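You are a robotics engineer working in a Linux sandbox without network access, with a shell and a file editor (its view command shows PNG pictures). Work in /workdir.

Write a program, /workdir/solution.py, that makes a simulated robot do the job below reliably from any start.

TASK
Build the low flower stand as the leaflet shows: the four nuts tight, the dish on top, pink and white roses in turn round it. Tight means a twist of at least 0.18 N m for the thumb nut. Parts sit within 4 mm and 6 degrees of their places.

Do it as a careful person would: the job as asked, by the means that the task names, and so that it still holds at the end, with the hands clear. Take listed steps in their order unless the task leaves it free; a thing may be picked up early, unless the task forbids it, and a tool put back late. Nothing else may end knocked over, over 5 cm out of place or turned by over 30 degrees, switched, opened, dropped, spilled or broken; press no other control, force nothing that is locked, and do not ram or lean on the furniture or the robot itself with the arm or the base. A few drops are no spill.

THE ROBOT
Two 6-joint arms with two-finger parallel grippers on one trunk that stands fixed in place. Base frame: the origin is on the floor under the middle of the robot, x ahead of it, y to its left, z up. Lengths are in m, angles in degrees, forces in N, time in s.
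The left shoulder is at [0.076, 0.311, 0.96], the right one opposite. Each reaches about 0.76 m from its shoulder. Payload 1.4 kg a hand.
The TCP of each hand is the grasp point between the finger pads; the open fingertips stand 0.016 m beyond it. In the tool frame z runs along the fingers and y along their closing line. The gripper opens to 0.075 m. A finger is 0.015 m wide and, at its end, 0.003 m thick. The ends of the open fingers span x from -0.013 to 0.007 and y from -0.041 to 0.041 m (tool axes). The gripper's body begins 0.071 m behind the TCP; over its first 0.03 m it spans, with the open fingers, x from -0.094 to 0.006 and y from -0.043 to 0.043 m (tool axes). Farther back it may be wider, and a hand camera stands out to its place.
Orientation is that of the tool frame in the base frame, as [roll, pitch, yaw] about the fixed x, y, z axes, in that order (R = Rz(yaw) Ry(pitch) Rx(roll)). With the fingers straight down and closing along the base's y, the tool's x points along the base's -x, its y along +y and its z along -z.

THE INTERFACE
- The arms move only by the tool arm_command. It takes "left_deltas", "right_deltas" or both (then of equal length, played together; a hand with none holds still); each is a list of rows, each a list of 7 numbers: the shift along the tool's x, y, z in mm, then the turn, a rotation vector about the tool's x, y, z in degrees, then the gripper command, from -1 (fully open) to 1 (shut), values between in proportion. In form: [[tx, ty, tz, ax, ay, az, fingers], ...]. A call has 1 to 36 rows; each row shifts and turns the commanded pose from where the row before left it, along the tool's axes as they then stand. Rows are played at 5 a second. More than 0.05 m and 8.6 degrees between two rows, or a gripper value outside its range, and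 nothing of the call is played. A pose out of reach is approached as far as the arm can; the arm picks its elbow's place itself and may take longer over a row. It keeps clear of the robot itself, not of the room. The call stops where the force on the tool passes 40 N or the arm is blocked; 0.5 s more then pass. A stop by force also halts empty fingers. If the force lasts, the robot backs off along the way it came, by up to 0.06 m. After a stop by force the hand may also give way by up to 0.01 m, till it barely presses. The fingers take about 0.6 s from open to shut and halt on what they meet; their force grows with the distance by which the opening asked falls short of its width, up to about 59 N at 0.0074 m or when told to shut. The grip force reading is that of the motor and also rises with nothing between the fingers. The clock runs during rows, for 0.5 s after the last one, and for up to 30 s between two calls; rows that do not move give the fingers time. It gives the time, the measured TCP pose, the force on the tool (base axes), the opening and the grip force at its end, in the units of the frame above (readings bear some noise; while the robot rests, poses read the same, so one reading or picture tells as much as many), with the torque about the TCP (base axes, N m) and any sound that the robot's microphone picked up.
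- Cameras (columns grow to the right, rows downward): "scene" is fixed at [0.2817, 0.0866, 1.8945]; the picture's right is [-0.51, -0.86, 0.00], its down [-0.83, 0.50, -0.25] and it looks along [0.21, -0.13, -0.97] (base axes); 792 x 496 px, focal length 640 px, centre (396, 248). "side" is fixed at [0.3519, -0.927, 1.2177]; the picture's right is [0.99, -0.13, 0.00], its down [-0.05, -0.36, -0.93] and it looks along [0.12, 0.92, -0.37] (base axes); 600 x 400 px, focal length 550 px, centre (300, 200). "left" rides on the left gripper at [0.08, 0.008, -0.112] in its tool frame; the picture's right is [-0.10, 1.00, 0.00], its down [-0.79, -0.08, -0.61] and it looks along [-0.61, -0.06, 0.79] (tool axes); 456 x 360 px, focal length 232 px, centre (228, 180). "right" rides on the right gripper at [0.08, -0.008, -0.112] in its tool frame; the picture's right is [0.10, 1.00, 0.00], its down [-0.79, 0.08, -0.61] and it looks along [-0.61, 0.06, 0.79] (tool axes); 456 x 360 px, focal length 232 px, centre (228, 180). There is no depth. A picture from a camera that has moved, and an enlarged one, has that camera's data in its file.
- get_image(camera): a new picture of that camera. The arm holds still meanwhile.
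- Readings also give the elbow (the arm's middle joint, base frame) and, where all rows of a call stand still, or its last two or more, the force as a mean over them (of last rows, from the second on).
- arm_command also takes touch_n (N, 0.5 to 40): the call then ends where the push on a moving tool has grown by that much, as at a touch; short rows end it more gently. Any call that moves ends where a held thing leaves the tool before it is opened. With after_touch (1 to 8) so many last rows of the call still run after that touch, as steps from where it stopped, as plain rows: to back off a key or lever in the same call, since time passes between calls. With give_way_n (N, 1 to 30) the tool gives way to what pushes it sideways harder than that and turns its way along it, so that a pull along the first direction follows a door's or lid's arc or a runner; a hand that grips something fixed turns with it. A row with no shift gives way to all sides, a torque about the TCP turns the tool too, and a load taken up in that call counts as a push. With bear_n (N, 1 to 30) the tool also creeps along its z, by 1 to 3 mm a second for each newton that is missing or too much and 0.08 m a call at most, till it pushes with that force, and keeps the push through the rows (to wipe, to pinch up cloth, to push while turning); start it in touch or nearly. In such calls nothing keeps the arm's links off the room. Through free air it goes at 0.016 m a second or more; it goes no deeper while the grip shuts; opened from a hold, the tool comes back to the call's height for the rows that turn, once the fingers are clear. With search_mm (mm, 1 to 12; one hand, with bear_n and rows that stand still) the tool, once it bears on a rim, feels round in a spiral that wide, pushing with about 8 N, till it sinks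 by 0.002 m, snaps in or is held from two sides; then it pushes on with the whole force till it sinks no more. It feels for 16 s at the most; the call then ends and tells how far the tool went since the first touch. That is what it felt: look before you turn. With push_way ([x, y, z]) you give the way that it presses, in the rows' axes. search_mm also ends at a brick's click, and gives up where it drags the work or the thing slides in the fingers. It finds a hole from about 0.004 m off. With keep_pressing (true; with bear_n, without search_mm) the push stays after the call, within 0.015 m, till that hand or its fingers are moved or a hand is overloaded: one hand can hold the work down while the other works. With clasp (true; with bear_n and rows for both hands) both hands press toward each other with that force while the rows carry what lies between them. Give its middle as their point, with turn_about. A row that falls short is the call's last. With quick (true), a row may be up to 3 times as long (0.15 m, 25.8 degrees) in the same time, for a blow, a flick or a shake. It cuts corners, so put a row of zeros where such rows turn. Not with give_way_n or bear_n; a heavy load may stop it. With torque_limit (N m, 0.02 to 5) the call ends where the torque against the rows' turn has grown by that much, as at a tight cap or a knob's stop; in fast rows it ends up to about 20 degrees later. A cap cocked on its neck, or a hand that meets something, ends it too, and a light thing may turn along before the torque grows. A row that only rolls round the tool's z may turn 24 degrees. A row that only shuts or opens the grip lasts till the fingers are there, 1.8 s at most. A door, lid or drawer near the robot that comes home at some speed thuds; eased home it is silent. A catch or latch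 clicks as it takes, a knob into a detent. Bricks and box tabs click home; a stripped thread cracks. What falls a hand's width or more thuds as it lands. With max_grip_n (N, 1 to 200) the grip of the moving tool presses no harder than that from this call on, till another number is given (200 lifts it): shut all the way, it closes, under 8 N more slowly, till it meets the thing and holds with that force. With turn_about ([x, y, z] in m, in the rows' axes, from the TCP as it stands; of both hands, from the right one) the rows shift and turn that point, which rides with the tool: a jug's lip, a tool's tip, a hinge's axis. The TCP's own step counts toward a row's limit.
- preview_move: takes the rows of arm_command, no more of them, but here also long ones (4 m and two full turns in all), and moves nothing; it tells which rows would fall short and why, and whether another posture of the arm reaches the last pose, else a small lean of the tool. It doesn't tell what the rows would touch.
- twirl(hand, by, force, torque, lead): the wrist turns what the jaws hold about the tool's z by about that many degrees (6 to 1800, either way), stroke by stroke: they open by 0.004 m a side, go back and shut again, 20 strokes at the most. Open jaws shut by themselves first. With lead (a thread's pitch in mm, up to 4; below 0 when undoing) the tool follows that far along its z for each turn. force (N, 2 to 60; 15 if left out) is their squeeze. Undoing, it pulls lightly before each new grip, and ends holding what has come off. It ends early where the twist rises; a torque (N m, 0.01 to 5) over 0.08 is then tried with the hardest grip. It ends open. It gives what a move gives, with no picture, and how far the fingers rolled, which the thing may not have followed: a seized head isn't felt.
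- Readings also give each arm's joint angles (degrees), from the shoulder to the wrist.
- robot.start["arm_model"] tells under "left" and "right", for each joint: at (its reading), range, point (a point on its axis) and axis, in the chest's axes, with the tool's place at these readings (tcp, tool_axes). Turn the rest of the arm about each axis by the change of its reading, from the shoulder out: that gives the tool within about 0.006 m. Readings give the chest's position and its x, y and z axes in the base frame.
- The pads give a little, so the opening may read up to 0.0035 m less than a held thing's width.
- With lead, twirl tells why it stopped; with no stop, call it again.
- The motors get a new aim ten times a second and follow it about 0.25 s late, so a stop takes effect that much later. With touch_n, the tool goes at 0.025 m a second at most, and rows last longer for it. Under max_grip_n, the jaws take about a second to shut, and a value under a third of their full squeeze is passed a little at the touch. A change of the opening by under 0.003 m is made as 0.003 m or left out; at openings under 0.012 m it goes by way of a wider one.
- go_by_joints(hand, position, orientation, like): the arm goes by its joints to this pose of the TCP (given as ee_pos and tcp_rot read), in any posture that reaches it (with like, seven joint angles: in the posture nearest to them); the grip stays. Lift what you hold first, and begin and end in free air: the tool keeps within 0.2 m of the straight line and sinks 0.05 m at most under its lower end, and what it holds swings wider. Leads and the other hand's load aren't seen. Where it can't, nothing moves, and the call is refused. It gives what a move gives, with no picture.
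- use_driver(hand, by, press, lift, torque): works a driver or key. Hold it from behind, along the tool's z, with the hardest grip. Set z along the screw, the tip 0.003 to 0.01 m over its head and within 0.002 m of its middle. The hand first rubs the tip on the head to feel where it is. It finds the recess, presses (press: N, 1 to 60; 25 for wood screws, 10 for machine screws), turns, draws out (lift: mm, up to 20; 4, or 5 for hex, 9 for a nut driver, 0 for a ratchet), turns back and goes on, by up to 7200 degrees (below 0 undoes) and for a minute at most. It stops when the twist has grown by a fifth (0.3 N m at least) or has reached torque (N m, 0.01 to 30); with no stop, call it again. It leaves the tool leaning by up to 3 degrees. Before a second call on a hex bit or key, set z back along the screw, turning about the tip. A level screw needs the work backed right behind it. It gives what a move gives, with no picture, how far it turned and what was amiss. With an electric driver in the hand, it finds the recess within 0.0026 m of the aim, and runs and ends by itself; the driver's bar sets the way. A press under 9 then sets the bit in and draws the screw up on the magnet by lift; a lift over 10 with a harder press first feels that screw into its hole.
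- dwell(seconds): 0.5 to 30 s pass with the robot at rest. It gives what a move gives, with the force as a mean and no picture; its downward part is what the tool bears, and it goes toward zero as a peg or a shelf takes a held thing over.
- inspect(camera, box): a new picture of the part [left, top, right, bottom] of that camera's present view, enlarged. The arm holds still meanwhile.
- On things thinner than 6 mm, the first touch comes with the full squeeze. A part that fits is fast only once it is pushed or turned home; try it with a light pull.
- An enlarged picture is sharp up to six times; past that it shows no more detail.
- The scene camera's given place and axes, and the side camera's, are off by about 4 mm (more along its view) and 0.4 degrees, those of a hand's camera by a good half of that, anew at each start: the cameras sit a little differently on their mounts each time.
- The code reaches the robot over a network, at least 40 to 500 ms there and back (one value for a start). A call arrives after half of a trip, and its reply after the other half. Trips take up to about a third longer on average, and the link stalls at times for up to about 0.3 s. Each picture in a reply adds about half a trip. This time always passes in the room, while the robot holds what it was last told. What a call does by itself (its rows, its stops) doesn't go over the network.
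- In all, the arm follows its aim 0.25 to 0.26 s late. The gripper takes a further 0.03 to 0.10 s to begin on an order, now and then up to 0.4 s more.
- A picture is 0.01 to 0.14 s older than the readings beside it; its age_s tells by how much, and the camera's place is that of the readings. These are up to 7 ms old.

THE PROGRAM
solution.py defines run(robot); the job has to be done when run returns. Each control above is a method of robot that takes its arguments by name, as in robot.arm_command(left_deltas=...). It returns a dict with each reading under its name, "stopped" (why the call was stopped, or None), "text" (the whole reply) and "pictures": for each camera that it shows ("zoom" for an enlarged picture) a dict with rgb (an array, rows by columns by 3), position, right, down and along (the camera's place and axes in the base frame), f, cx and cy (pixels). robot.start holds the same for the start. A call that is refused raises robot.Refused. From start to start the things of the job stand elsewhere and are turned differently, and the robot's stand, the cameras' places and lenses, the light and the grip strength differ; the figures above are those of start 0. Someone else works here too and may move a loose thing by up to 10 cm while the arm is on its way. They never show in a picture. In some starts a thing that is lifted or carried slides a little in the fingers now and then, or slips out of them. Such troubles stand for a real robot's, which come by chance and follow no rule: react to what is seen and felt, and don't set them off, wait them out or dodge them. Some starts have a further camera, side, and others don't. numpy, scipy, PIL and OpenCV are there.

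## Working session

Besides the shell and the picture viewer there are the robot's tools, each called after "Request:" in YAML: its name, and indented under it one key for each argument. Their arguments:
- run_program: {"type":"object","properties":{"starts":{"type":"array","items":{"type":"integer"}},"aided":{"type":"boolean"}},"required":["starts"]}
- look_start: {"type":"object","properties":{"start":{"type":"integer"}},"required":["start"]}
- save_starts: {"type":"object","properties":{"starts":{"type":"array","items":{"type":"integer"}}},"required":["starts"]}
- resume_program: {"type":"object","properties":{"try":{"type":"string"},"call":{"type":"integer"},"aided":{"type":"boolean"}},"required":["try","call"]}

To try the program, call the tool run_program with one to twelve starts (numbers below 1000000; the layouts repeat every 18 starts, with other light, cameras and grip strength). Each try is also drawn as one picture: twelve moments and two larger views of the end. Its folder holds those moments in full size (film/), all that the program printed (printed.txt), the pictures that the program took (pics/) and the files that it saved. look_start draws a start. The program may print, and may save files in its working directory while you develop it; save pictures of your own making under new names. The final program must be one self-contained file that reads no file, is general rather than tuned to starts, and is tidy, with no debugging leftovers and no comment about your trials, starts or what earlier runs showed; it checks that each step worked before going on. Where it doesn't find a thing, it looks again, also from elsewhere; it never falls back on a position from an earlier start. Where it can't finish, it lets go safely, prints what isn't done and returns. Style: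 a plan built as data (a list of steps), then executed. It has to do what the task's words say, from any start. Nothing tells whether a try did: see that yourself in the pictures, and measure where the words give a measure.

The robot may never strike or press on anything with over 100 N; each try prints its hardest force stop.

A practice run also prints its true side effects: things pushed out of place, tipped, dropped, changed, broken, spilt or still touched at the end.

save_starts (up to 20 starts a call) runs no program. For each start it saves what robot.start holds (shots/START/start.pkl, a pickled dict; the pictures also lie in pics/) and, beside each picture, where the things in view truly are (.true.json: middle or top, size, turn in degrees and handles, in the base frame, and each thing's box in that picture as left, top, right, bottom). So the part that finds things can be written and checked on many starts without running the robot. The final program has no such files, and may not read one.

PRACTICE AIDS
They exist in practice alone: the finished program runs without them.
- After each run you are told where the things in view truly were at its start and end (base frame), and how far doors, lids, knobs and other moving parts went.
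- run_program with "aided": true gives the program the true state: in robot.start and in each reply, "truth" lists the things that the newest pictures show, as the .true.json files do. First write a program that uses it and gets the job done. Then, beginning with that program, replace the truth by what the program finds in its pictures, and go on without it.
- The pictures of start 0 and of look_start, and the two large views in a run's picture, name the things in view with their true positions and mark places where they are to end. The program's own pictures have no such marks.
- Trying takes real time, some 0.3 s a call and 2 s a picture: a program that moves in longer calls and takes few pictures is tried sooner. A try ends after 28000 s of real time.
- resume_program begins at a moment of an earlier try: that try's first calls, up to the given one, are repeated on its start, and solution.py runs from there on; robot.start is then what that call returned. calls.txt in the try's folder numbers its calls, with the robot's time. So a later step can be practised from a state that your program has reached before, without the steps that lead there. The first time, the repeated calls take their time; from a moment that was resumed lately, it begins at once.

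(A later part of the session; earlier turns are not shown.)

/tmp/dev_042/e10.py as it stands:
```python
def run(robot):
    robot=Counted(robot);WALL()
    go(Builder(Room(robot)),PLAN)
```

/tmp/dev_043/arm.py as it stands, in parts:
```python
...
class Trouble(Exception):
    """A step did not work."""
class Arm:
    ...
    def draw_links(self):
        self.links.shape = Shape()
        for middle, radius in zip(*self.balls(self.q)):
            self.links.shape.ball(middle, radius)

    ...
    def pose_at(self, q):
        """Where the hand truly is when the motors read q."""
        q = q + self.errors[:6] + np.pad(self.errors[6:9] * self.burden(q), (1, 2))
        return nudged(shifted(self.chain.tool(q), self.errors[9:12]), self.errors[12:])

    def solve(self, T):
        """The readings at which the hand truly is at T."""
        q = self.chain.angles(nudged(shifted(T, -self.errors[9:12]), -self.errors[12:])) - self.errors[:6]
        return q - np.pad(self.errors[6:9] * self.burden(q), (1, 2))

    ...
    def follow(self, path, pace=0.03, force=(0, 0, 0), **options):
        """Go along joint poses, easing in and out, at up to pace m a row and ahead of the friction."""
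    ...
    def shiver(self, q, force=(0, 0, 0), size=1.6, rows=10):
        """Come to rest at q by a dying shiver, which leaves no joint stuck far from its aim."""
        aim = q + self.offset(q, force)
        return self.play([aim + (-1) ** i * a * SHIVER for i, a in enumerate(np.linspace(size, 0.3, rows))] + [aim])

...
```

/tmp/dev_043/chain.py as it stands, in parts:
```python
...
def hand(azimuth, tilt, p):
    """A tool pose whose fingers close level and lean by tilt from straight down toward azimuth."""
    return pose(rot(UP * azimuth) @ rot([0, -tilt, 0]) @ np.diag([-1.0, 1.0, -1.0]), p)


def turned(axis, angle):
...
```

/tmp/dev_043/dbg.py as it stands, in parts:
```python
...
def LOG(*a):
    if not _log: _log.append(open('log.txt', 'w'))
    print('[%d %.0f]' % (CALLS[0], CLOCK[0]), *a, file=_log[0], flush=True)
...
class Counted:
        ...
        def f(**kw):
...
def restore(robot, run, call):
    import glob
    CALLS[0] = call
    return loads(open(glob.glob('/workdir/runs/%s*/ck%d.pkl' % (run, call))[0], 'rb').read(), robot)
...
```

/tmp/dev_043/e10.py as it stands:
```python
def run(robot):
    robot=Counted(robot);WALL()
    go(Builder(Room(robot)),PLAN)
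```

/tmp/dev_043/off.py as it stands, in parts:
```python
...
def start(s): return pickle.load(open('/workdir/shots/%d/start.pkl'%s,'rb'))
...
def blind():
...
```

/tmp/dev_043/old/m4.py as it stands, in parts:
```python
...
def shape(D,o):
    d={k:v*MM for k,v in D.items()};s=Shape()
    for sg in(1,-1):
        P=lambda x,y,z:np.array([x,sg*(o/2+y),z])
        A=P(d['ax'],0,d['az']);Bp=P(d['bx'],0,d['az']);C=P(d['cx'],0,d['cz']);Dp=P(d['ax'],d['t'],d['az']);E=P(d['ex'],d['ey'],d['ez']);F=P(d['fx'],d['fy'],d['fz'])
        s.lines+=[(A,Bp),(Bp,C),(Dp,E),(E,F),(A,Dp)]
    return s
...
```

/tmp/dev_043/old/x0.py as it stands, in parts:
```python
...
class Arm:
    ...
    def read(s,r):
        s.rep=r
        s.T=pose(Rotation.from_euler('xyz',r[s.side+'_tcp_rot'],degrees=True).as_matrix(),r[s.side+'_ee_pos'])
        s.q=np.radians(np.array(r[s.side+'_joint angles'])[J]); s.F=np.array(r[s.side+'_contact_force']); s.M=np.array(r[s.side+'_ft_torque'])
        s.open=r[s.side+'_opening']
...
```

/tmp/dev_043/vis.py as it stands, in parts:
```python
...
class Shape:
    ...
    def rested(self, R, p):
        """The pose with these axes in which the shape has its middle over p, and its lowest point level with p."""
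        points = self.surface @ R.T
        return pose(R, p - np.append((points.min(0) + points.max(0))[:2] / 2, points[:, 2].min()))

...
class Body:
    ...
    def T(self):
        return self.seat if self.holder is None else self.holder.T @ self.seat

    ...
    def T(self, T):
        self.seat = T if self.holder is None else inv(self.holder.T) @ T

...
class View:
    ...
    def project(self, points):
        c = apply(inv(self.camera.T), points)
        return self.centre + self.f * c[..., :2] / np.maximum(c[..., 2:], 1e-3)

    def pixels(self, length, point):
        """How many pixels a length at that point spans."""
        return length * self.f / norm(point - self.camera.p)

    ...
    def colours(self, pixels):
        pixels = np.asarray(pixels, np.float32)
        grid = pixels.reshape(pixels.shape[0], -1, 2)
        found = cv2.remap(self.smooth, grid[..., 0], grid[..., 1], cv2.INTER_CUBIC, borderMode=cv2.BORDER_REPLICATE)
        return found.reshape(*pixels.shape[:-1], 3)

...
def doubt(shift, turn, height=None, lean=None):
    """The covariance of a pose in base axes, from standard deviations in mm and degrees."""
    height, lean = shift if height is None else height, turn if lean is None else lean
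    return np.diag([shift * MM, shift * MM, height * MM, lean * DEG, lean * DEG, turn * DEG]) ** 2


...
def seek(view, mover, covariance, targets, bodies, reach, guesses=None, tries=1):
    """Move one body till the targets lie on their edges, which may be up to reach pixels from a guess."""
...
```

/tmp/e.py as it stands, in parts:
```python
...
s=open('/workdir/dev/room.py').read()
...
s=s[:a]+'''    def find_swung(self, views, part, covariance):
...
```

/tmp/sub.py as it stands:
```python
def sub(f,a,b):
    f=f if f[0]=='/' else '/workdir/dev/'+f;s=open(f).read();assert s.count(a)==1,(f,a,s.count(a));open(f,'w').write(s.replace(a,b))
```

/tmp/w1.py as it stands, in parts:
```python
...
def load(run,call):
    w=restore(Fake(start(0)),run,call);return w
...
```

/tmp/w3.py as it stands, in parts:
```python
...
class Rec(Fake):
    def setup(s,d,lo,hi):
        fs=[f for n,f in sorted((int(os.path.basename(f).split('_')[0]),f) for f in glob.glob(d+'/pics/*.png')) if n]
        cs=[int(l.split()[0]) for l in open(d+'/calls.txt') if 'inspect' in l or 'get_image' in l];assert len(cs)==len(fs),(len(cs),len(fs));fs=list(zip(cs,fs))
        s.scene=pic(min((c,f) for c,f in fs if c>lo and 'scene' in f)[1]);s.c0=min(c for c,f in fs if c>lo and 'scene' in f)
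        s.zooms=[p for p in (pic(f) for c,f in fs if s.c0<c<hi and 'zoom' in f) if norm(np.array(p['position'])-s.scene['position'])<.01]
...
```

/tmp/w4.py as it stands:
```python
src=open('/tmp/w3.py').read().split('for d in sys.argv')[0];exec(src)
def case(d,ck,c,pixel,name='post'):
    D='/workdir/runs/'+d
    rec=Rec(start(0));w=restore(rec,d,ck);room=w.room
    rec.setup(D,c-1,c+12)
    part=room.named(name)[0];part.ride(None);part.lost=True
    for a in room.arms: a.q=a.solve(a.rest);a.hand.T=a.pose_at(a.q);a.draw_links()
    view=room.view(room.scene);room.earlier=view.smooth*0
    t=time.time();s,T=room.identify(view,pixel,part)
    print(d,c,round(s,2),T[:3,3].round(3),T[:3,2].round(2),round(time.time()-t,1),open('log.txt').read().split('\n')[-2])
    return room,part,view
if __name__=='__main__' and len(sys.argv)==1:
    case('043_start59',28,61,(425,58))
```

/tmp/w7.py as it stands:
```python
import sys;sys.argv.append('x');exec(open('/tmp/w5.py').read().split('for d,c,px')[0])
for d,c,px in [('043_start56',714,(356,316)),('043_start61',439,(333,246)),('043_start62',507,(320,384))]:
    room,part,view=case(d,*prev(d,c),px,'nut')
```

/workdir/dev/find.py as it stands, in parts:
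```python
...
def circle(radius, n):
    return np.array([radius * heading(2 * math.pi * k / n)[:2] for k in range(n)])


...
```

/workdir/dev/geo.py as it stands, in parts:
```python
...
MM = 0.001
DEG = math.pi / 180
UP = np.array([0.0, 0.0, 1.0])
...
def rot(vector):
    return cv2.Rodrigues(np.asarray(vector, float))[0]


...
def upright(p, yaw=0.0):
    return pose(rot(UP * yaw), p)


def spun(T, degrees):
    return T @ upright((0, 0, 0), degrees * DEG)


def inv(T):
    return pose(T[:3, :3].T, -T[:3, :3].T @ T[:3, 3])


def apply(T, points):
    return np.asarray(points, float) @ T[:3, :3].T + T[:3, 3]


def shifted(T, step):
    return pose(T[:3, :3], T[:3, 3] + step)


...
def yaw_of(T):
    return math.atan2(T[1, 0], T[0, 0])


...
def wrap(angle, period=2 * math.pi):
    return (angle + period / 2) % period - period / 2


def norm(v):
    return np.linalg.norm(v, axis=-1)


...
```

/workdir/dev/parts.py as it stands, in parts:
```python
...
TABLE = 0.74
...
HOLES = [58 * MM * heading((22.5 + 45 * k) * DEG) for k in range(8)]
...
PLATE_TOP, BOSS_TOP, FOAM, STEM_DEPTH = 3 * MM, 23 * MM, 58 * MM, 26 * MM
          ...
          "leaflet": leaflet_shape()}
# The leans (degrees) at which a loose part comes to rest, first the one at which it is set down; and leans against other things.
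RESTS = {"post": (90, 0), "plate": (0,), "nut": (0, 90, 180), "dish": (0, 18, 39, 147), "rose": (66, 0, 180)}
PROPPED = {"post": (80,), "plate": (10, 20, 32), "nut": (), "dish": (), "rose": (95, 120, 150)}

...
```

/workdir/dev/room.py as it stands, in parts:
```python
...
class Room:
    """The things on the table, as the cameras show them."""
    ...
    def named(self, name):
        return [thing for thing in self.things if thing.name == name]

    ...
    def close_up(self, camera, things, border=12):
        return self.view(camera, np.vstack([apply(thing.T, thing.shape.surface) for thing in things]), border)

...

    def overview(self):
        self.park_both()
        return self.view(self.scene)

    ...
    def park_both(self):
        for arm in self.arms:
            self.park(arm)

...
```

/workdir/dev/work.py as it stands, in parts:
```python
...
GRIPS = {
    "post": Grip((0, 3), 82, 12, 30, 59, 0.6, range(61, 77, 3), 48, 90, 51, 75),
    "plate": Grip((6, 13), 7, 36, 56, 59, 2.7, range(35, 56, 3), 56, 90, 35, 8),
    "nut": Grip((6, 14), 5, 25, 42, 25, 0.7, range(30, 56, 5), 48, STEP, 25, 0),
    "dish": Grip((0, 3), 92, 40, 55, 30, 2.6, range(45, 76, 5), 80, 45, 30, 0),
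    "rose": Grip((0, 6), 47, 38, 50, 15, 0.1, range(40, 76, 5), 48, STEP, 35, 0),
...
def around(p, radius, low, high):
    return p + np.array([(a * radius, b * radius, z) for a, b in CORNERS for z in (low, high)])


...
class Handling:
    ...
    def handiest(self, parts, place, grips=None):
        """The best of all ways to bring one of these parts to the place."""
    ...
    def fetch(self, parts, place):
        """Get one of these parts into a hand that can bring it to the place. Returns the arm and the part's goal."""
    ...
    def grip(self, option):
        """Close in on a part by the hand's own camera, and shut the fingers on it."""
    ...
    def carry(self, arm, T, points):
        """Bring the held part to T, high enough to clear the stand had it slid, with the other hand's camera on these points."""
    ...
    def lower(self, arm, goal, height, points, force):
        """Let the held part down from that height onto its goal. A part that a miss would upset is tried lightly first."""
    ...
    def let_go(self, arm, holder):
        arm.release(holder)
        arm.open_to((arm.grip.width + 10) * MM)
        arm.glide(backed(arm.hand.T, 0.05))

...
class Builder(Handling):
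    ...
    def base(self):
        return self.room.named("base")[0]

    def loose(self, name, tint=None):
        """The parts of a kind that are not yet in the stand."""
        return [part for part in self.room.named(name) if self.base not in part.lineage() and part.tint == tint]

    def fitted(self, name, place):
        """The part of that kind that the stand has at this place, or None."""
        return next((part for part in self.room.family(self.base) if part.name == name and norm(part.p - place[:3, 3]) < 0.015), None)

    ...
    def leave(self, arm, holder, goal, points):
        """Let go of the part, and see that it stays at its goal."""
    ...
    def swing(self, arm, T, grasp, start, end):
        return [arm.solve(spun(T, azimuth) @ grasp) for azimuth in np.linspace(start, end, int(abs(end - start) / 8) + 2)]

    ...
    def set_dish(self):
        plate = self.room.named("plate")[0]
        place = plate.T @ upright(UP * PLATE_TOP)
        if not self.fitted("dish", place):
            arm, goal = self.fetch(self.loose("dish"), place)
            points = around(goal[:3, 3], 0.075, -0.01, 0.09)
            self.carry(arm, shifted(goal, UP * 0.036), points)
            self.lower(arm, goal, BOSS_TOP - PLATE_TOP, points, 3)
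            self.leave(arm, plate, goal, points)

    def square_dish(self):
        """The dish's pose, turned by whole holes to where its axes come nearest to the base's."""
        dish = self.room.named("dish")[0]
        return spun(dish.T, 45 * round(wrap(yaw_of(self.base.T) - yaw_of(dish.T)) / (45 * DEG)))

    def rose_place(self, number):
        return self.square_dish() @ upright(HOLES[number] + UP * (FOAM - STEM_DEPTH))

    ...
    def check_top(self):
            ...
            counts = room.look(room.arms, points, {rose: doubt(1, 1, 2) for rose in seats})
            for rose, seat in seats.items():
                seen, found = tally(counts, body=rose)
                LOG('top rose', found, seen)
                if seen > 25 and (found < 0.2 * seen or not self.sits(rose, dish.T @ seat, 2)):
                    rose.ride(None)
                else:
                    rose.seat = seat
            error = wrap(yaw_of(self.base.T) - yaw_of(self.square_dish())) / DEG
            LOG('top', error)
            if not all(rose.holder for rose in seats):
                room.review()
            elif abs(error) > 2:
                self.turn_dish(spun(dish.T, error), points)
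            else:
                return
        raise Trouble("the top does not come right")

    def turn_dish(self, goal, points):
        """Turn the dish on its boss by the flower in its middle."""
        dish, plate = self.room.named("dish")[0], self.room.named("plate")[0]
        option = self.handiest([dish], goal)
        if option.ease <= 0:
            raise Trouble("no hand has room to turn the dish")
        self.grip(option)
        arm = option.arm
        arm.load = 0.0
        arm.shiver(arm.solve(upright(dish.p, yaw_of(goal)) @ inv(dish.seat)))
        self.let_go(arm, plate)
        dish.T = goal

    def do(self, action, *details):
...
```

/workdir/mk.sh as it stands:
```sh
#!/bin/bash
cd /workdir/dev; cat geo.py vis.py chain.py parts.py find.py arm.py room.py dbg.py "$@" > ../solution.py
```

View /tmp/m.jpg

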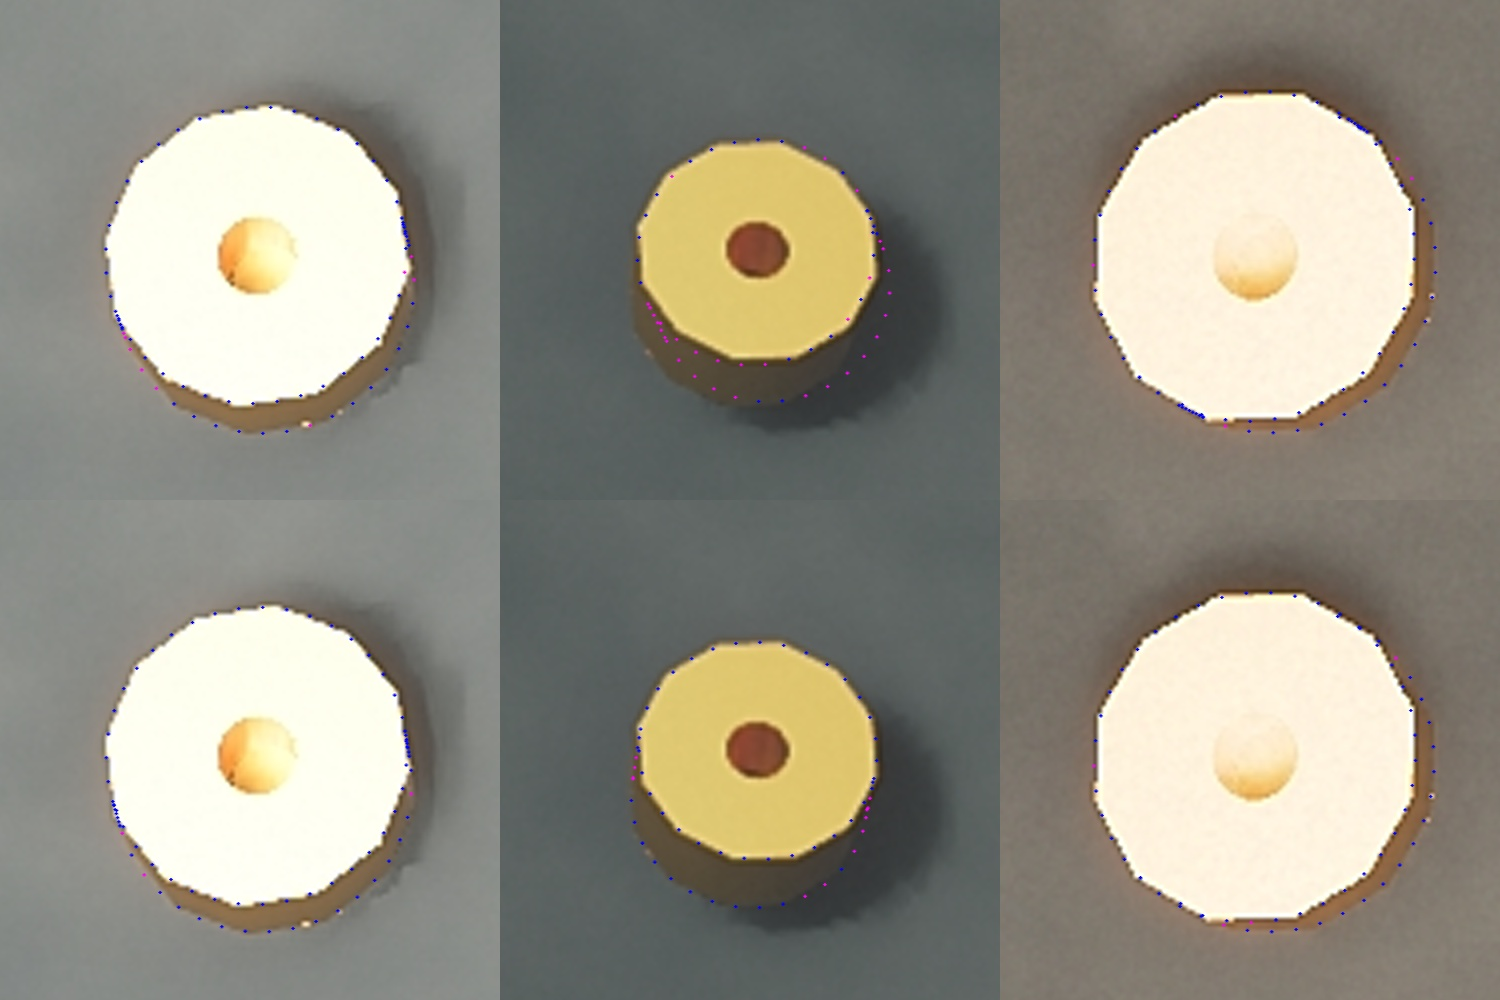

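```bash
cd /workdir; export OMP_NUM_THREADS=1; python - <<'EOF'
exec(open('/tmp/sub.py').read())
sub('parts.py','"nut": (), "dish": ()','"nut": (168,), "dish": ()')
sub('parts.py','first the one at which it is set down; and leans against other things.','first the one at which it is set down; and rarer leans, most of them against other things.')
sub('room.py','''    def overview(self):''','''    def find_holes(self, dish):
        """Turn the dish's pose to where its holes show darkest from above, if that is far from where it was."""
        self.park_both()
        view, before, turns = self.close_up(self.scene, [dish], 20), dish.T, np.arange(-22, 23)
        seen, found = seek(view, dish, doubt(5, 0.01, 0.01, 0.01), [dish], self.things, view.pixels(10 * MM, dish.p))
        spots = np.vstack([hole + np.pad(circle(2.5 * MM, 6), ((0, 0), (0, 1)), constant_values=FOAM) for hole in HOLES])
        light = np.array([view.colours(view.project(apply(spun(dish.T, turn), spots))).mean() for turn in turns])
        turn = turns[np.argmin(light)]
        LOG('holes', turn, round(light.min() / np.median(light), 2), seen, found, (dish.p - before[:3, 3]) / MM)
        dish.T = spun(before, turn * (abs(turn) > 3 and found > 0.4 * seen and light.min() < 0.8 * np.median(light)))

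    def overview(self):''')
sub('work.py','''        plate = self.room.named("plate")[0]
        place = plate.T @ upright(UP * PLATE_TOP)
        if not self.fitted("dish", place):
            arm, goal = self.fetch(self.loose("dish"), place)
            points = around(goal[:3, 3], 0.075, -0.01, 0.09)
            self.carry(arm, shifted(goal, UP * 0.036), points)
            self.lower(arm, goal, BOSS_TOP - PLATE_TOP, points, 3)
            self.leave(arm, plate, goal, points)
''','''        plate, dish = self.room.named("plate")[0], self.room.named("dish")[0]
        place = plate.T @ upright(UP * PLATE_TOP)
        points = around(place[:3, 3], 0.075, -0.01, 0.09)
        if not self.fitted("dish", place):
            arm, goal = self.fetch([dish], place)
            self.carry(arm, shifted(goal, UP * 0.036), points)
            self.lower(arm, goal, BOSS_TOP - PLATE_TOP, points, 3)
            self.leave(arm, plate, goal, points)
        for _ in range(4):
            self.room.find_holes(dish)
            if abs(self.dish_error()) < 6:
                return
            self.turn_dish(self.dish_error())
        raise Trouble("the dish does not turn true")
''')
sub('work.py','''    def rose_place(self, number):''','''    def dish_error(self):
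        """By how many degrees the dish has to be turned."""
        return wrap(yaw_of(self.base.T) - yaw_of(self.square_dish())) / DEG

    def rose_place(self, number):''')
sub('work.py','''            error = wrap(yaw_of(self.base.T) - yaw_of(self.square_dish())) / DEG
            LOG('top', error)
''','''            LOG('top', self.dish_error())
''')
sub('work.py','''            elif abs(error) > 2:
                self.turn_dish(spun(dish.T, error), points)
''','''            elif abs(self.dish_error()) > 2:
                self.turn_dish(self.dish_error())
''')
sub('work.py','''    def turn_dish(self, goal, points):
        """Turn the dish on its boss by the flower in its middle."""
        dish, plate = self.room.named("dish")[0], self.room.named("plate")[0]
        option = self.handiest([dish], goal)
        if option.ease <= 0:
            raise Trouble("no hand has room to turn the dish")
        self.grip(option)
        arm = option.arm
        arm.load = 0.0
        arm.shiver(arm.solve(upright(dish.p, yaw_of(goal)) @ inv(dish.seat)))
        self.let_go(arm, plate)
        dish.T = goal
''','''    def turn_dish(self, degrees):
        """Turn the dish on its boss by the flower in its middle."""
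        dish, plate = self.room.named("dish")[0], self.room.named("plate")[0]
        goal = spun(dish.T, degrees)
        option = self.handiest([dish], goal, [GRIPS["dish"]._replace(period=360)])
        if option.ease <= 0:
            raise Trouble("no hand has room to turn the dish")
        self.grip(option)
        arm = option.arm
        arm.load = 0.0
        path = self.swing(arm, upright(dish.p, yaw_of(goal)), inv(dish.seat), wrap(yaw_of(dish.T) - yaw_of(goal)) / DEG, 0)
        arm.follow(path, 0.008)
        arm.shiver(path[-1])
        self.let_go(arm, plate)
        dish.T = goal
''')
EOF
./mk.sh work.py e10.py; python /tmp/w7.py; cat /tmp/t3.py; cat /tmp/w2.py; grep -h "\] top [-0-9]" runs/04[23]*/log.txt runs/039*/log.txt| awk '{printf "%.1f ", $4}'
```

```text
043_start56 713 0.99 [0.38 0.09 0.76] [ 0.  0. -1.] 0.9 [282 0]   identify (356, 316) 0.0 [(0.99, 180), (0.96, 178), (0.95, 168), (0.92, 168), (0.89, 169)]
043_start61 438 0.89 [0.38 0.11 0.76] [-0.22  0.08 -0.97] 0.8 [273 0]   identify (333, 246) 0.0 [(0.89, 167), (0.85, 166), (0.81, 167), (0.8, 167), (0.78, 167)]
043_start62 506 1.03 [0.45 0.25 0.76] [ 0. -0. -1.] 0.8 [403 0]   identify (320, 384) 0.0 [(1.03, 180), (1.0, 171), (0.97, 179), (0.97, 171), (0.95, 171)]
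exec(open('/workdir/dev/off.py').read())
blind();checkpoint=lambda *a:0
os.makedirs('/tmp/o%s'%sys.argv[1],exist_ok=True);os.chdir('/tmp/o%s'%sys.argv[1])
for s in map(int,sys.argv[1:]):
    w,f=layout(s);LOG('START',s);t0=time.time()
    w.room.park_both();go(w,PLAN[1:]);print(s,round(f.t),round(time.time()-t0),flush=True)
print(''.join(l for l in open('log.txt') if 'FAIL' in l or 'TROU' in l or 'RELAY' in l or 'START' in l or 'Error' in l))
exec(open('/tmp/w1.py').read())
blind();checkpoint=lambda *a:0
def test(run,call,name):
    w=load(run,call);fake=w.room.robot
    for a in w.room.arms:
        if not hasattr(a,'grip'): a.grip=None
        fake.T[a.side]=a.reading.copy();fake.op[a.side]=a.opening
    ps=[p for p in w.room.named(name) if astray(p) or p.lost]
    print(run,call,[(p.p.round(3).tolist(),round(lean_of(p.T)/DEG),p.lost) for p in ps])
    step=next(s for s in PLAN if name in s[0] and not (name=='rose' and (s[2]!=ps[0].tint or w.fitted('rose',w.rose_place(s[3])))) and not(name=='post' and w.fitted('post',w.on_base(w.sockets[s[2]]+UP*SOCKET_FLOOR))))
    t=time.time();LOG('TEST',run,call,step[0])
    for p in ps:p.lost=False
    try: step[1](w,*step[2:]);print('  ok',round(fake.t),round(time.time()-t))
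    except Trouble as e: print('  trouble',e,round(time.time()-t))
for a in sys.argv[1:]:
    r,c,n=a.split(',');test('041_start'+r,int(c),n)
print(''.join(l for l in open('log.txt') if any(k in l for k in('TEST','RELAY','option'))))
-2.2 -1.0 -0.2 -0.8 -0.5 -1.4 0.6 2.5 -0.2 -0.9 2.9 0.2 -1.6 1.0 2.5 0.0 0.1 -1.4 1.5 -3.1 -0.0 2.3 0.3 2.0 -0.5 -0.1 -2.2 0.0 
```

```bash
cd /workdir; export OMP_NUM_THREADS=1; cat > /tmp/w9.py <<'EOF'
import sys;sys.argv.append('x');exec(open('/tmp/w4.py').read())
for D in sorted(glob.glob('/workdir/runs/04[23]_start*'))+sorted(glob.glob('/workdir/runs/039_start*')):
    d=os.path.basename(D);L=open(D+'/log.txt').read().split('\n')
    l=next((x for x in L if 'CHECKPOINT the pink rose in hole 1' in x),None)
    if not l: continue
    ck=int(l[1:].split()[0]);rec=Rec(start(0));w=restore(rec,d,ck);room=w.room
    try: rec.setup(D,ck,ck+1)
    except Exception as e: print(d,repr(e));continue
    for a in room.arms: a.q=a.solve(a.rest);a.hand.T=a.pose_at(a.q);a.draw_links()
    dish=room.named('dish')[0];e0=w.dish_error();T=dish.T
    room.find_holes(dish);a=open('log.txt').read().split('\n')[-2];e1=w.dish_error()
    dish.T=spun(T,17);room.find_holes(dish)
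    print(d,round(e0,1),round(e1,1),round(w.dish_error(),1),a)
EOF
python /tmp/w9.py
```

```text
042_start77 1.9 1.9 1.9 [805 0] holes 0 0.32 182 152 [-0.68  0.06 -0.  ]
042_start78 0.3 0.3 -16.7 [776 0] holes 0 0.29 181 104 [-0.29  1.65  0.  ]
042_start79 0.1 0.1 0.1 [765 0] holes 0 0.28 208 135 [-2.26  0.84 -0.  ]
042_start80 -0.3 -0.3 -17.3 [736 0] holes 0 0.39 183 86 [-1.72  1.44  0.  ]
042_start81 0.1 0.1 0.1 [722 0] holes 0 0.38 194 122 [-0.93  1.03 -0.  ]
042_start82 0.2 0.2 0.2 [784 0] holes 0 0.41 186 154 [-1.18 -0.1   0.  ]
042_start83 -0.1 -0.1 -0.1 [761 0] holes 0 0.34 184 144 [ 0.38  0.85 -0.  ]
042_start84 0.3 0.3 0.3 [727 0] holes 0 0.5 201 122 [-0.4   0.97  0.  ]
042_start85 0.2 0.2 0.2 [703 0] holes 0 0.31 181 127 [-1.01  0.43 -0.  ]
042_start86 0.2 0.2 0.2 [692 0] holes 0 0.33 186 144 [-0.37  0.96 -0.  ]
042_start87 -0.1 -0.1 -0.1 [713 0] holes 0 0.4 207 144 [-0.3   0.95 -0.  ]
042_start88 1.6 1.6 -15.4 [760 0] holes 0 0.34 176 107 [-0.85  0.6   0.  ]
043_start53 -0.1 -0.1 -0.1 [643 0] holes 0 0.29 192 149 [-0.47  0.97  0.  ]
043_start54 -0.3 20.7 20.7 [608 0] holes -21 0.38 189 86 [-0.51  0.03 -0.  ]
043_start56 -0.3 -0.3 -0.3 [1180 0] holes 0 0.36 206 140 [-0.73  0.98 -0.  ]
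043_start57 -1.4 -1.4 -18.4 [776 0] holes 0 0.31 193 127 [-1.64  0.47 -0.  ]
043_start58 -0.0 -0.0 -0.0 [609 0] holes 0 0.37 187 158 [-1.21  0.51  0.  ]
043_start60 -0.1 -0.1 -17.1 [646 0] holes 0 0.35 176 86 [-1.84  0.24  0.  ]
043_start62 0.0 0.0 0.0 [866 0] holes 0 0.35 195 130 [-1.42  0.95 -0.  ]
039_start65 -0.0 -0.0 -0.0 [768 0] holes 0 0.46 210 125 [-1.54  1.02 -0.  ]
039_start66 0.1 0.1 0.1 [730 0] holes 0 0.42 188 128 [-1.07  0.97 -0.  ]
039_start67 -0.0 -0.0 -17.0 [724 0] holes 0 0.27 183 115 [-0.5  -0.29 -0.  ]
039_start68 0.8 0.8 0.8 [757 0] holes 0 0.38 239 145 [-1.29  0.07 -0.  ]
039_start69 -0.0 -0.0 -0.0 [793 0] holes 0 0.3 192 125 [-1.24  0.05 -0.  ]
039_start71 0.1 0.1 0.1 [795 0] holes 0 0.26 182 151 [-0.11  0.34 -0.  ]
039_start72 0.3 0.3 0.3 [728 0] holes 0 0.49 223 148 [0.08 0.24 0.  ]
039_start73 0.4 0.4 0.4 [693 0] holes 0 0.38 202 144 [-0.31  0.13 -0.  ]
039_start74 0.2 0.2 0.2 [726 0] holes 0 0.39 185 151 [-0.26  0.99 -0.  ]
039_start75 0.6 0.6 0.6 [817 0] holes 0 0.47 216 142 [-0.96  0.46 -0.  ]
039_start76 -0.0 -0.0 -0.0 [763 0] holes 0 0.36 195 150 [-1.21  0.18 -0.  ]
```

```bash
cd /workdir; export OMP_NUM_THREADS=1; cat > /tmp/w10.py <<'EOF'
exec(open('/tmp/w1.py').read())
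blind();checkpoint=lambda *a:0
def prep(run,key):
    l=next(x for x in open('/workdir/runs/%s/log.txt'%run) if 'CHECKPOINT '+key in x);w=load(run,int(l[1:].split()[0]));fake=w.room.robot
    for a in w.room.arms: fake.T[a.side]=a.reading.copy();fake.op[a.side]=a.opening
    return w,fake
def attempt(w,fake,f,*a):
    t=time.time()
    try: f(*a);print('  ok',round(fake.t),round(time.time()-t),flush=True)
    except Trouble as e: print('  trouble',e,round(time.time()-t),flush=True)
if sys.argv[1]=='nut':
  for run,p,lean in [('043_start56',(.379,.088),180),('043_start61',(.37,.107),167),('043_start62',(.452,.242),180),('042_start77',(.5,.3),180)]:
    w,fake=prep(run,'nut 1');LOG('TEST',run);n=min(w.loose('nut'),key=lambda n:norm(n.p[:2]-p));n.T=n.shape.rested(rot((0,lean*DEG,0)),np.array([*p,TABLE]))
    w.room.park_both();attempt(w,fake,w.screw_nut,0)
else:
  Room.find_holes=lambda s,d:s.park_both()
  for run,turn in [('042_start77',20),('042_start78',-21),('042_start81',12),('042_start84',-9)]:
    w,fake=prep(run,'the pink rose in hole 1');LOG('TEST',run);d=w.room.named('dish')[0];d.T=spun(d.T,turn);attempt(w,fake,w.set_dish);print(w.dish_error())
print(''.join(l for l in open('log.txt') if any(k in l for k in('TEST','RELAY','option'))))
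EOF
(PAR=1 python /tmp/w10.py nut > /tmp/a1.txt 2>&1 & PAR=1 python /tmp/w10.py dish > /tmp/a2.txt 2>&1; wait); cat /tmp/a1.txt /tmp/a2.txt
```

```text
  ok 284 11
  ok 280 14
  ok 196 1
  ok 382 20
[922 0] TEST 043_start56
[922 0] option nut left -0.36 [0.38 0.09 0.76] 180 to [0.61 0.07 0.92] (7, 42, 138)
[922 0] option nut left 0.02 [0.38 0.09 0.76] 180 to [0.37 0.11 0.74] (7, 42, 138)
[922 0] RELAY nut [0.37 0.12 0.76] 90
[922 0] option nut left 0.28 [0.37 0.12 0.75] 90 to [0.61 0.07 0.92] (7, 42, 82)
[681 0] TEST 043_start61
[681 0] option nut left -0.36 [0.37 0.11 0.76] 167 to [0.61 0.07 0.92] (7, 42, 138)
[681 0] option nut left 0.15 [0.37 0.11 0.76] 167 to [0.37 0.11 0.74] (7, 42, 138)
[681 0] RELAY nut [0.37 0.12 0.76] 90
[681 0] option nut left 0.14 [0.37 0.12 0.75] 90 to [0.61 0.07 0.92] (7, 42, 82)
[335 0] TEST 043_start62
[259 0] TEST 042_start77
[259 0] option nut left -0.36 [0.5  0.3  0.76] 180 to [ 0.64 -0.07  0.92] (7, 42, 138)
[259 0] option nut left 0.03 [0.5  0.3  0.76] 180 to [0.41 0.01 0.74] (7, 42, 138)
[259 0] RELAY nut [0.4  0.01 0.76] 90
[259 0] option nut left -0.36 [0.4  0.01 0.75] 90 to [ 0.64 -0.07  0.92] (7, 42, 122)
[259 0] option nut left 0.42 [0.4  0.01 0.75] 90 to [0.41 0.01 0.74] (7, 42, 106)
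[259 0] RELAY nut [0.41 0.01 0.75] 58
[259 0] option nut right 0.25 [0.41 0.01 0.75] 90 to [ 0.64 -0.07  0.92] (7, 42, 82)

  ok 53 1
6.147630532707202e-09
  ok 53 1
-2.2147372691153245e-08
  ok 55 1
-1.2950455329795889e-09
  ok 52 1
-1.747931075182542e-09
[805 0] TEST 042_start77
[805 0] option dish right 0.99 [ 0.58 -0.    0.92] 0 to [ 0.58 -0.    0.92] (92, 55, 60)
[776 0] TEST 042_start78
[776 0] option dish right 1.08 [ 0.55 -0.    0.92] 0 to [ 0.55 -0.    0.92] (92, 55, 50)
[722 0] TEST 042_start81
[722 0] option dish right 1.08 [ 0.54 -0.    0.92] 0 to [ 0.54 -0.    0.92] (92, 55, 50)
[727 0] TEST 042_start84
[727 0] option dish left 1.08 [0.55 0.   0.92] 0 to [0.55 0.   0.92] (92, 55, 50)
```

```bash
cd /workdir; ls dev; grep -n "def find_holes" -A48 dev/room.py; grep -n "FALLEN" -A8 dev/*.py | head -60; cat /tmp/w9.py /tmp/w10.py
```

```text
arm.py
chain.py
dbg.py
dims.py
e1.py
e10.py
e11.py
e12.py
e13.py
e14.py
e15.py
e16.py
e2.py
e3.py
e4.py
e5.py
e6.py
e7.py
e8.py
e9.py
find.py
geo.py
head.txt
off.py
old
parts.py
room.py
vis.py
work.py
work_old.py
131:    def find_holes(self, dish):
132-        """Turn the dish's pose to where its holes show darkest from above, if that is far from where it was."""
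133-        self.park_both()
134-        view, before, turns = self.close_up(self.scene, [dish], 20), dish.T, np.arange(-22, 23)
135-        seen, found = seek(view, dish, doubt(5, 0.01, 0.01, 0.01), [dish], self.things, view.pixels(10 * MM, dish.p))
136-        spots = np.vstack([hole + np.pad(circle(2.5 * MM, 6), ((0, 0), (0, 1)), constant_values=FOAM) for hole in HOLES])
137-        light = np.array([view.colours(view.project(apply(spun(dish.T, turn), spots))).mean() for turn in turns])
138-        turn = turns[np.argmin(light)]
139-        LOG('holes', turn, round(light.min() / np.median(light), 2), seen, found, (dish.p - before[:3, 3]) / MM)
140-        dish.T = spun(before, turn * (abs(turn) > 3 and found > 0.4 * seen and light.min() < 0.8 * np.median(light)))
141-
142-    def overview(self):
143-        self.park_both()
144-        return self.view(self.scene)
145-
146-    def review(self):
147-        """Find anew the things that are no longer where they were."""
148-        view = self.overview()
149-        missing = [thing for thing in self.things if not (thing.holder or thing.name == "leaflet" or self.still_there(view, thing))]
150-        for thing in missing:
151-            (self.search if thing.name in RESTS else self.find_again)(self.overview(), thing)
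152-            if thing.lost:
153-                raise Trouble(f"a {thing.name} is nowhere to be seen")
154-        if not missing:
155-            self.earlier = view.smooth
156-
157-    def still_there(self, view, thing):
158-        """Whether a thing shows where it was, in this picture or a closer one, or too little of that place shows."""
159-        if thing.lost:
160-            return False
161-        seat, family = thing.seat, self.outlined(thing)
162-        seen, found = tally(fit([view], family, self.things, {thing: doubt(1.5, 0.4, 0.01, 0.01)}, (1.5, 1.2)))
163-        thing.seat = seat
164-        if seen >= 30 and found > 0.7 * seen:
165-            return True
166-        closer = self.close_up(self.scene, family)
167-        seen, found = seek(closer, thing, doubt(5, 1, 0.01, 0.01), family, self.things, closer.pixels(7 * MM, thing.p))
168-        shows = found > (0.5 if thing.name in RESTS else 0.6) * seen
169-        if thing.name != "nut" or found < 0.6 * seen: LOG('  closer', thing.name, found, seen, twist_to(seat, thing.seat) / U)
170-        if seen < 30 or not shows:
171-            thing.seat = seat
172-        return seen < 30 or shows
173-
174-    def find_again(self, view, thing):
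175-        """Look for the base or a rack, with what it holds, near where it was."""
176-        before, family = thing.T, self.outlined(thing)
177-        guesses = [min((spun(T, turn) for turn in range(0, 360, LOOKS[thing.name][2])), key=lambda T: norm(twist_to(before, T)))
178-                   for _, T in spot(view, thing.name, [], norm(GRID - thing.p[:2]) < 0.16)]
179-        seek(view, thing, doubt(50, 15, 0.01, 0.01), family, self.things, view.pixels(0.11, thing.p),
dev/work.py:19:FALLEN = {
dev/work.py-20-    "post": GRIPS["post"]._replace(pinch=(-2, 13), tilts=range(61, 141, 6)),
dev/work.py-21-    "nut": GRIPS["nut"]._replace(pinch=(0, 10), height=7, tilts=range(-54, 140, 8)),
dev/work.py-22-    "dish": GRIPS["dish"]._replace(tilts=range(5, 86, 10)),
dev/work.py-23-    "rose": GRIPS["rose"]._replace(tilts=range(40, 140, 8)),
dev/work.py-24-}
dev/work.py-25-BY_THE_FOOT = Grip((-3, 10), 9, 67.6, 75, 59, 2.6, range(126, 145, 6), 58, STEP, 30, 0)
dev/work.py-26-BY_THE_STEM = Grip((0, 11), 22, 6.6, 24, 15, 0.1, [*range(100, 180, 10), *range(-180, -65, 10)], 48, STEP, 35, 0)
dev/work.py-27-# These only serve to bring a part that lies awkwardly out onto the open table.
--
dev/work.py:29:    "post": [FALLEN["post"]._replace(opening=24, tilts=[*range(60, 150, 10), *range(-130, -25, 10)])],
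dev/work.py-30-    "plate": [GRIPS["plate"]._replace(pinch=(0, 11), height=13, opening=50, tilts=range(-20, 91, 10))],
dev/work.py:31:    "nut": [FALLEN["nut"]._replace(opening=35, tilts=range(-180, 180, 10))],
dev/work.py-32-    "dish": [BY_THE_FOOT._replace(tilts=range(-170, -95, 10)), GRIPS["dish"]._replace(tilts=range(-50, 1, 10))],
dev/work.py-33-    "rose": [GRIPS["rose"]._replace(opening=47, tilts=range(-180, 180, 10)), BY_THE_STEM],
dev/work.py-34-}
dev/work.py-35-Option = collections.namedtuple("Option", "ease arm part grip grasp")
dev/work.py-36-
dev/work.py-37-
dev/work.py-38-def grips_for(part, T):
dev/work.py-39-    """The grips for a part at T. An overturned dish is taken by its foot."""
--
dev/work.py:42:    return [FALLEN.get(part.name, GRIPS[part.name]) if lean_of(T) > 20 * DEG else GRIPS[part.name]]
dev/work.py-43-
dev/work.py-44-
dev/work.py-45-def hold(grip, azimuth, tilt):
dev/work.py-46-    """The hand's pose in the frame of the part that it holds, from angles in degrees."""
dev/work.py-47-    R = hand(azimuth * DEG, tilt * DEG, np.zeros(3))[:3, :3]
dev/work.py-48-    return pose(R, (UP * grip.height - R @ (grip.pinch[0], 0, grip.pinch[1])) * MM)
dev/work.py-49-
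dev/work.py-50-
import sys;sys.argv.append('x');exec(open('/tmp/w4.py').read())
for D in sorted(glob.glob('/workdir/runs/04[23]_start*'))+sorted(glob.glob('/workdir/runs/039_start*')):
    d=os.path.basename(D);L=open(D+'/log.txt').read().split('\n')
    l=next((x for x in L if 'CHECKPOINT the pink rose in hole 1' in x),None)
    if not l: continue
    ck=int(l[1:].split()[0]);rec=Rec(start(0));w=restore(rec,d,ck);room=w.room
    try: rec.setup(D,ck,ck+1)
    except Exception as e: print(d,repr(e));continue
    for a in room.arms: a.q=a.solve(a.rest);a.hand.T=a.pose_at(a.q);a.draw_links()
    dish=room.named('dish')[0];e0=w.dish_error();T=dish.T
    room.find_holes(dish);a=open('log.txt').read().split('\n')[-2];e1=w.dish_error()
    dish.T=spun(T,17);room.find_holes(dish)
    print(d,round(e0,1),round(e1,1),round(w.dish_error(),1),a)
exec(open('/tmp/w1.py').read())
blind();checkpoint=lambda *a:0
def prep(run,key):
    l=next(x for x in open('/workdir/runs/%s/log.txt'%run) if 'CHECKPOINT '+key in x);w=load(run,int(l[1:].split()[0]));fake=w.room.robot
    for a in w.room.arms: fake.T[a.side]=a.reading.copy();fake.op[a.side]=a.opening
    return w,fake
def attempt(w,fake,f,*a):
    t=time.time()
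    try: f(*a);print('  ok',round(fake.t),round(time.time()-t),flush=True)
    except Trouble as e: print('  trouble',e,round(time.time()-t),flush=True)
if sys.argv[1]=='nut':
  for run,p,lean in [('043_start56',(.379,.088),180),('043_start61',(.37,.107),167),('043_start62',(.452,.242),180),('042_start77',(.5,.3),180)]:
    w,fake=prep(run,'nut 1');LOG('TEST',run);n=min(w.loose('nut'),key=lambda n:norm(n.p[:2]-p));n.T=n.shape.rested(rot((0,lean*DEG,0)),np.array([*p,TABLE]))
    w.room.park_both();attempt(w,fake,w.screw_nut,0)
else:
  Room.find_holes=lambda s,d:s.park_both()
  for run,turn in [('042_start77',20),('042_start78',-21),('042_start81',12),('042_start84',-9)]:
    w,fake=prep(run,'the pink rose in hole 1');LOG('TEST',run);d=w.room.named('dish')[0];d.T=spun(d.T,turn);attempt(w,fake,w.set_dish);print(w.dish_error())
print(''.join(l for l in open('log.txt') if any(k in l for k in('TEST','RELAY','option'))))
```

```bash
cd /workdir; export OMP_NUM_THREADS=1; cat > /tmp/ed1.py <<'E'
exec(open('/tmp/sub.py').read())
sub('room.py','''        seen, found = seek(view, dish, doubt(5, 0.01, 0.01, 0.01), [dish], self.things, view.pixels(10 * MM, dish.p))
        spots''','''        seek(view, dish, doubt(5, 0.01, 0.01, 0.01), [dish], self.things, view.pixels(10 * MM, dish.p))
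        spots''')
sub('room.py',"2), seen, found, (dish.p - before[:3, 3]) / MM)","2), (dish.p - before[:3, 3]) / MM)")
sub('room.py',"(abs(turn) > 3 and found > 0.4 * seen and light.min() < 0.8 * np.median(light))","(abs(turn) > 3 and light.min() < 0.7 * np.median(light))")
sub('work.py',"tilts=range(-54, 140, 8))","tilts=range(-54, 171, 8))")
E
python /tmp/ed1.py; ./mk.sh work.py e10.py; (time python /tmp/w9.py) 2>&1 | tail -40; (time python /tmp/w10.py nut) 2>&1 | cut -c1-200 | tail -40
```

```text
042_start77 1.9 1.9 1.9 [805 0] holes 0 0.32 [-0.68  0.06 -0.  ]
042_start78 0.3 0.3 0.3 [776 0] holes 0 0.29 [-0.29  1.65  0.  ]
042_start79 0.1 0.1 0.1 [765 0] holes 0 0.28 [-2.26  0.84 -0.  ]
042_start80 -0.3 -0.3 -0.3 [736 0] holes 0 0.39 [-1.72  1.44  0.  ]
042_start81 0.1 0.1 0.1 [722 0] holes 0 0.38 [-0.93  1.03 -0.  ]
042_start82 0.2 0.2 0.2 [784 0] holes 0 0.41 [-1.18 -0.1   0.  ]
042_start83 -0.1 -0.1 -0.1 [761 0] holes 0 0.34 [ 0.38  0.85 -0.  ]
042_start84 0.3 0.3 0.3 [727 0] holes 0 0.5 [-0.4   0.97  0.  ]
042_start85 0.2 0.2 0.2 [703 0] holes 0 0.31 [-1.01  0.43 -0.  ]
042_start86 0.2 0.2 0.2 [692 0] holes 0 0.33 [-0.37  0.96 -0.  ]
042_start87 -0.1 -0.1 -0.1 [713 0] holes 0 0.4 [-0.3   0.95 -0.  ]
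042_start88 1.6 1.6 1.6 [760 0] holes 0 0.34 [-0.85  0.6   0.  ]
043_start53 -0.1 -0.1 -0.1 [643 0] holes 0 0.29 [-0.47  0.97  0.  ]
043_start54 -0.3 20.7 20.7 [608 0] holes -21 0.38 [-0.51  0.03 -0.  ]
043_start56 -0.3 -0.3 -0.3 [1180 0] holes 0 0.36 [-0.73  0.98 -0.  ]
043_start57 -1.4 -1.4 -1.4 [776 0] holes 0 0.31 [-1.64  0.47 -0.  ]
043_start58 -0.0 -0.0 -0.0 [609 0] holes 0 0.37 [-1.21  0.51  0.  ]
043_start60 -0.1 -0.1 -0.1 [646 0] holes 0 0.35 [-1.84  0.24  0.  ]
043_start62 0.0 0.0 0.0 [866 0] holes 0 0.35 [-1.42  0.95 -0.  ]
039_start65 -0.0 -0.0 -0.0 [768 0] holes 0 0.46 [-1.54  1.02 -0.  ]
039_start66 0.1 0.1 0.1 [730 0] holes 0 0.42 [-1.07  0.97 -0.  ]
039_start67 -0.0 -0.0 -0.0 [724 0] holes 0 0.27 [-0.5  -0.29 -0.  ]
039_start68 0.8 0.8 0.8 [757 0] holes 0 0.38 [-1.29  0.07 -0.  ]
039_start69 -0.0 -0.0 -0.0 [793 0] holes 0 0.3 [-1.24  0.05 -0.  ]
039_start71 0.1 0.1 0.1 [795 0] holes 0 0.26 [-0.11  0.34 -0.  ]
039_start72 0.3 0.3 0.3 [728 0] holes 0 0.49 [0.08 0.24 0.  ]
039_start73 0.4 0.4 0.4 [693 0] holes 0 0.38 [-0.31  0.13 -0.  ]
039_start74 0.2 0.2 0.2 [726 0] holes 0 0.39 [-0.26  0.99 -0.  ]
039_start75 0.6 0.6 0.6 [817 0] holes 0 0.47 [-0.96  0.46 -0.  ]
039_start76 -0.0 -0.0 -0.0 [763 0] holes 0 0.36 [-1.21  0.18 -0.  ]

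real	0m9.241s
user	0m8.398s
sys	0m0.822s
  ok 289 15
  ok 286 16
  ok 196 1
  ok 335 13
[922 0] TEST 043_start56
[922 0] option nut left -0.36 [0.38 0.09 0.76] 180 to [0.61 0.07 0.92] (7, 42, 138)
[922 0] option nut left 0.32 [0.38 0.09 0.76] 180 to [0.37 0.11 0.74] (7, 42, 170)
[922 0] RELAY nut [0.37 0.12 0.76] 122
[922 0] option nut left 0.27 [0.37 0.12 0.75] 90 to [0.61 0.07 0.92] (7, 42, 82)
[681 0] TEST 043_start61
[681 0] option nut left -0.36 [0.37 0.11 0.76] 167 to [0.61 0.07 0.92] (7, 42, 138)
[681 0] option nut left 0.31 [0.37 0.11 0.76] 167 to [0.37 0.11 0.74] (7, 42, 170)
[681 0] RELAY nut [0.37 0.12 0.76] 122
[681 0] option nut left 0.21 [0.37 0.12 0.75] 90 to [0.61 0.07 0.92] (7, 42, 82)
[335 0] TEST 043_start62
[259 0] TEST 042_start77
[259 0] option nut left -0.36 [0.5  0.3  0.76] 180 to [ 0.64 -0.07  0.92] (7, 42, 138)
[259 0] option nut left 0.33 [0.5  0.3  0.76] 180 to [0.41 0.01 0.74] (7, 42, 170)
[259 0] RELAY nut [0.41 0.01 0.76] 122
[259 0] option nut right 0.25 [0.41 0.01 0.75] 90 to [ 0.64 -0.07  0.92] (7, 42, 82)


real	0m46.332s
user	0m45.488s
sys	0m0.269s
```

```bash
cd /workdir; export OMP_NUM_THREADS=1; (time python /tmp/t3.py 5) 2>&1 | tail -8; cat final.py; cat dev/head.txt; python final.py /tmp/final_a.py; wc /tmp/final_a.py; python -m pyflakes /tmp/final_a.py 2>&1 | head
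```

```text
  File "/workdir/solution.py", line 986, in view
    return View(self.robot.inspect(camera=camera.name, box=box)["pictures"]["zoom"], camera, screens)
                ^^^^^^^^^^^^^^^^^^
AttributeError: 'Fake' object has no attribute 'inspect'

real	0m35.876s
user	0m35.633s
sys	0m0.067s
"""Build the final solution.py from dev/, without the logging."""
import ast, re, sys
src = ''.join(open('/workdir/dev/%s.py' % n).read() for n in 'geo vis chain parts find arm room work'.split())
out = []
for line in src.split('\n'):
    if re.search(r'\b(LOG|SHOW)\(', line): continue
    out.append(line)
src = '\n'.join(out)
src = src.replace("        shares = [best[0] - 0.12]\n", "")
a = """            shares.append(share())
            best = max(best, (shares[-1], part.seat), key=lambda match: match[0])
"""
assert a in src
src = src.replace(a, "            best = max(best, (share(), part.seat), key=lambda match: match[0])\n")
src = re.sub(r'\n{4,}', '\n\n\n', src)
src = open('/workdir/dev/head.txt').read() + src
ast.parse(src)
open(sys.argv[1], 'w').write(src)
"""Builds the low flower stand: posts, plate, nuts, dish and roses, in the leaflet's order.

The kit is modelled by its edges. Fitting these to the pictures tells where the parts stand, where the
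hands truly are, and how a held part lies in the fingers. PLAN, at the end, lists the steps; each checks
its result, and is tried again after a new look round where it has gone wrong.
"""
  2177  14440 114393 /tmp/final_a.py
python3.13: No module named pyflakes
```

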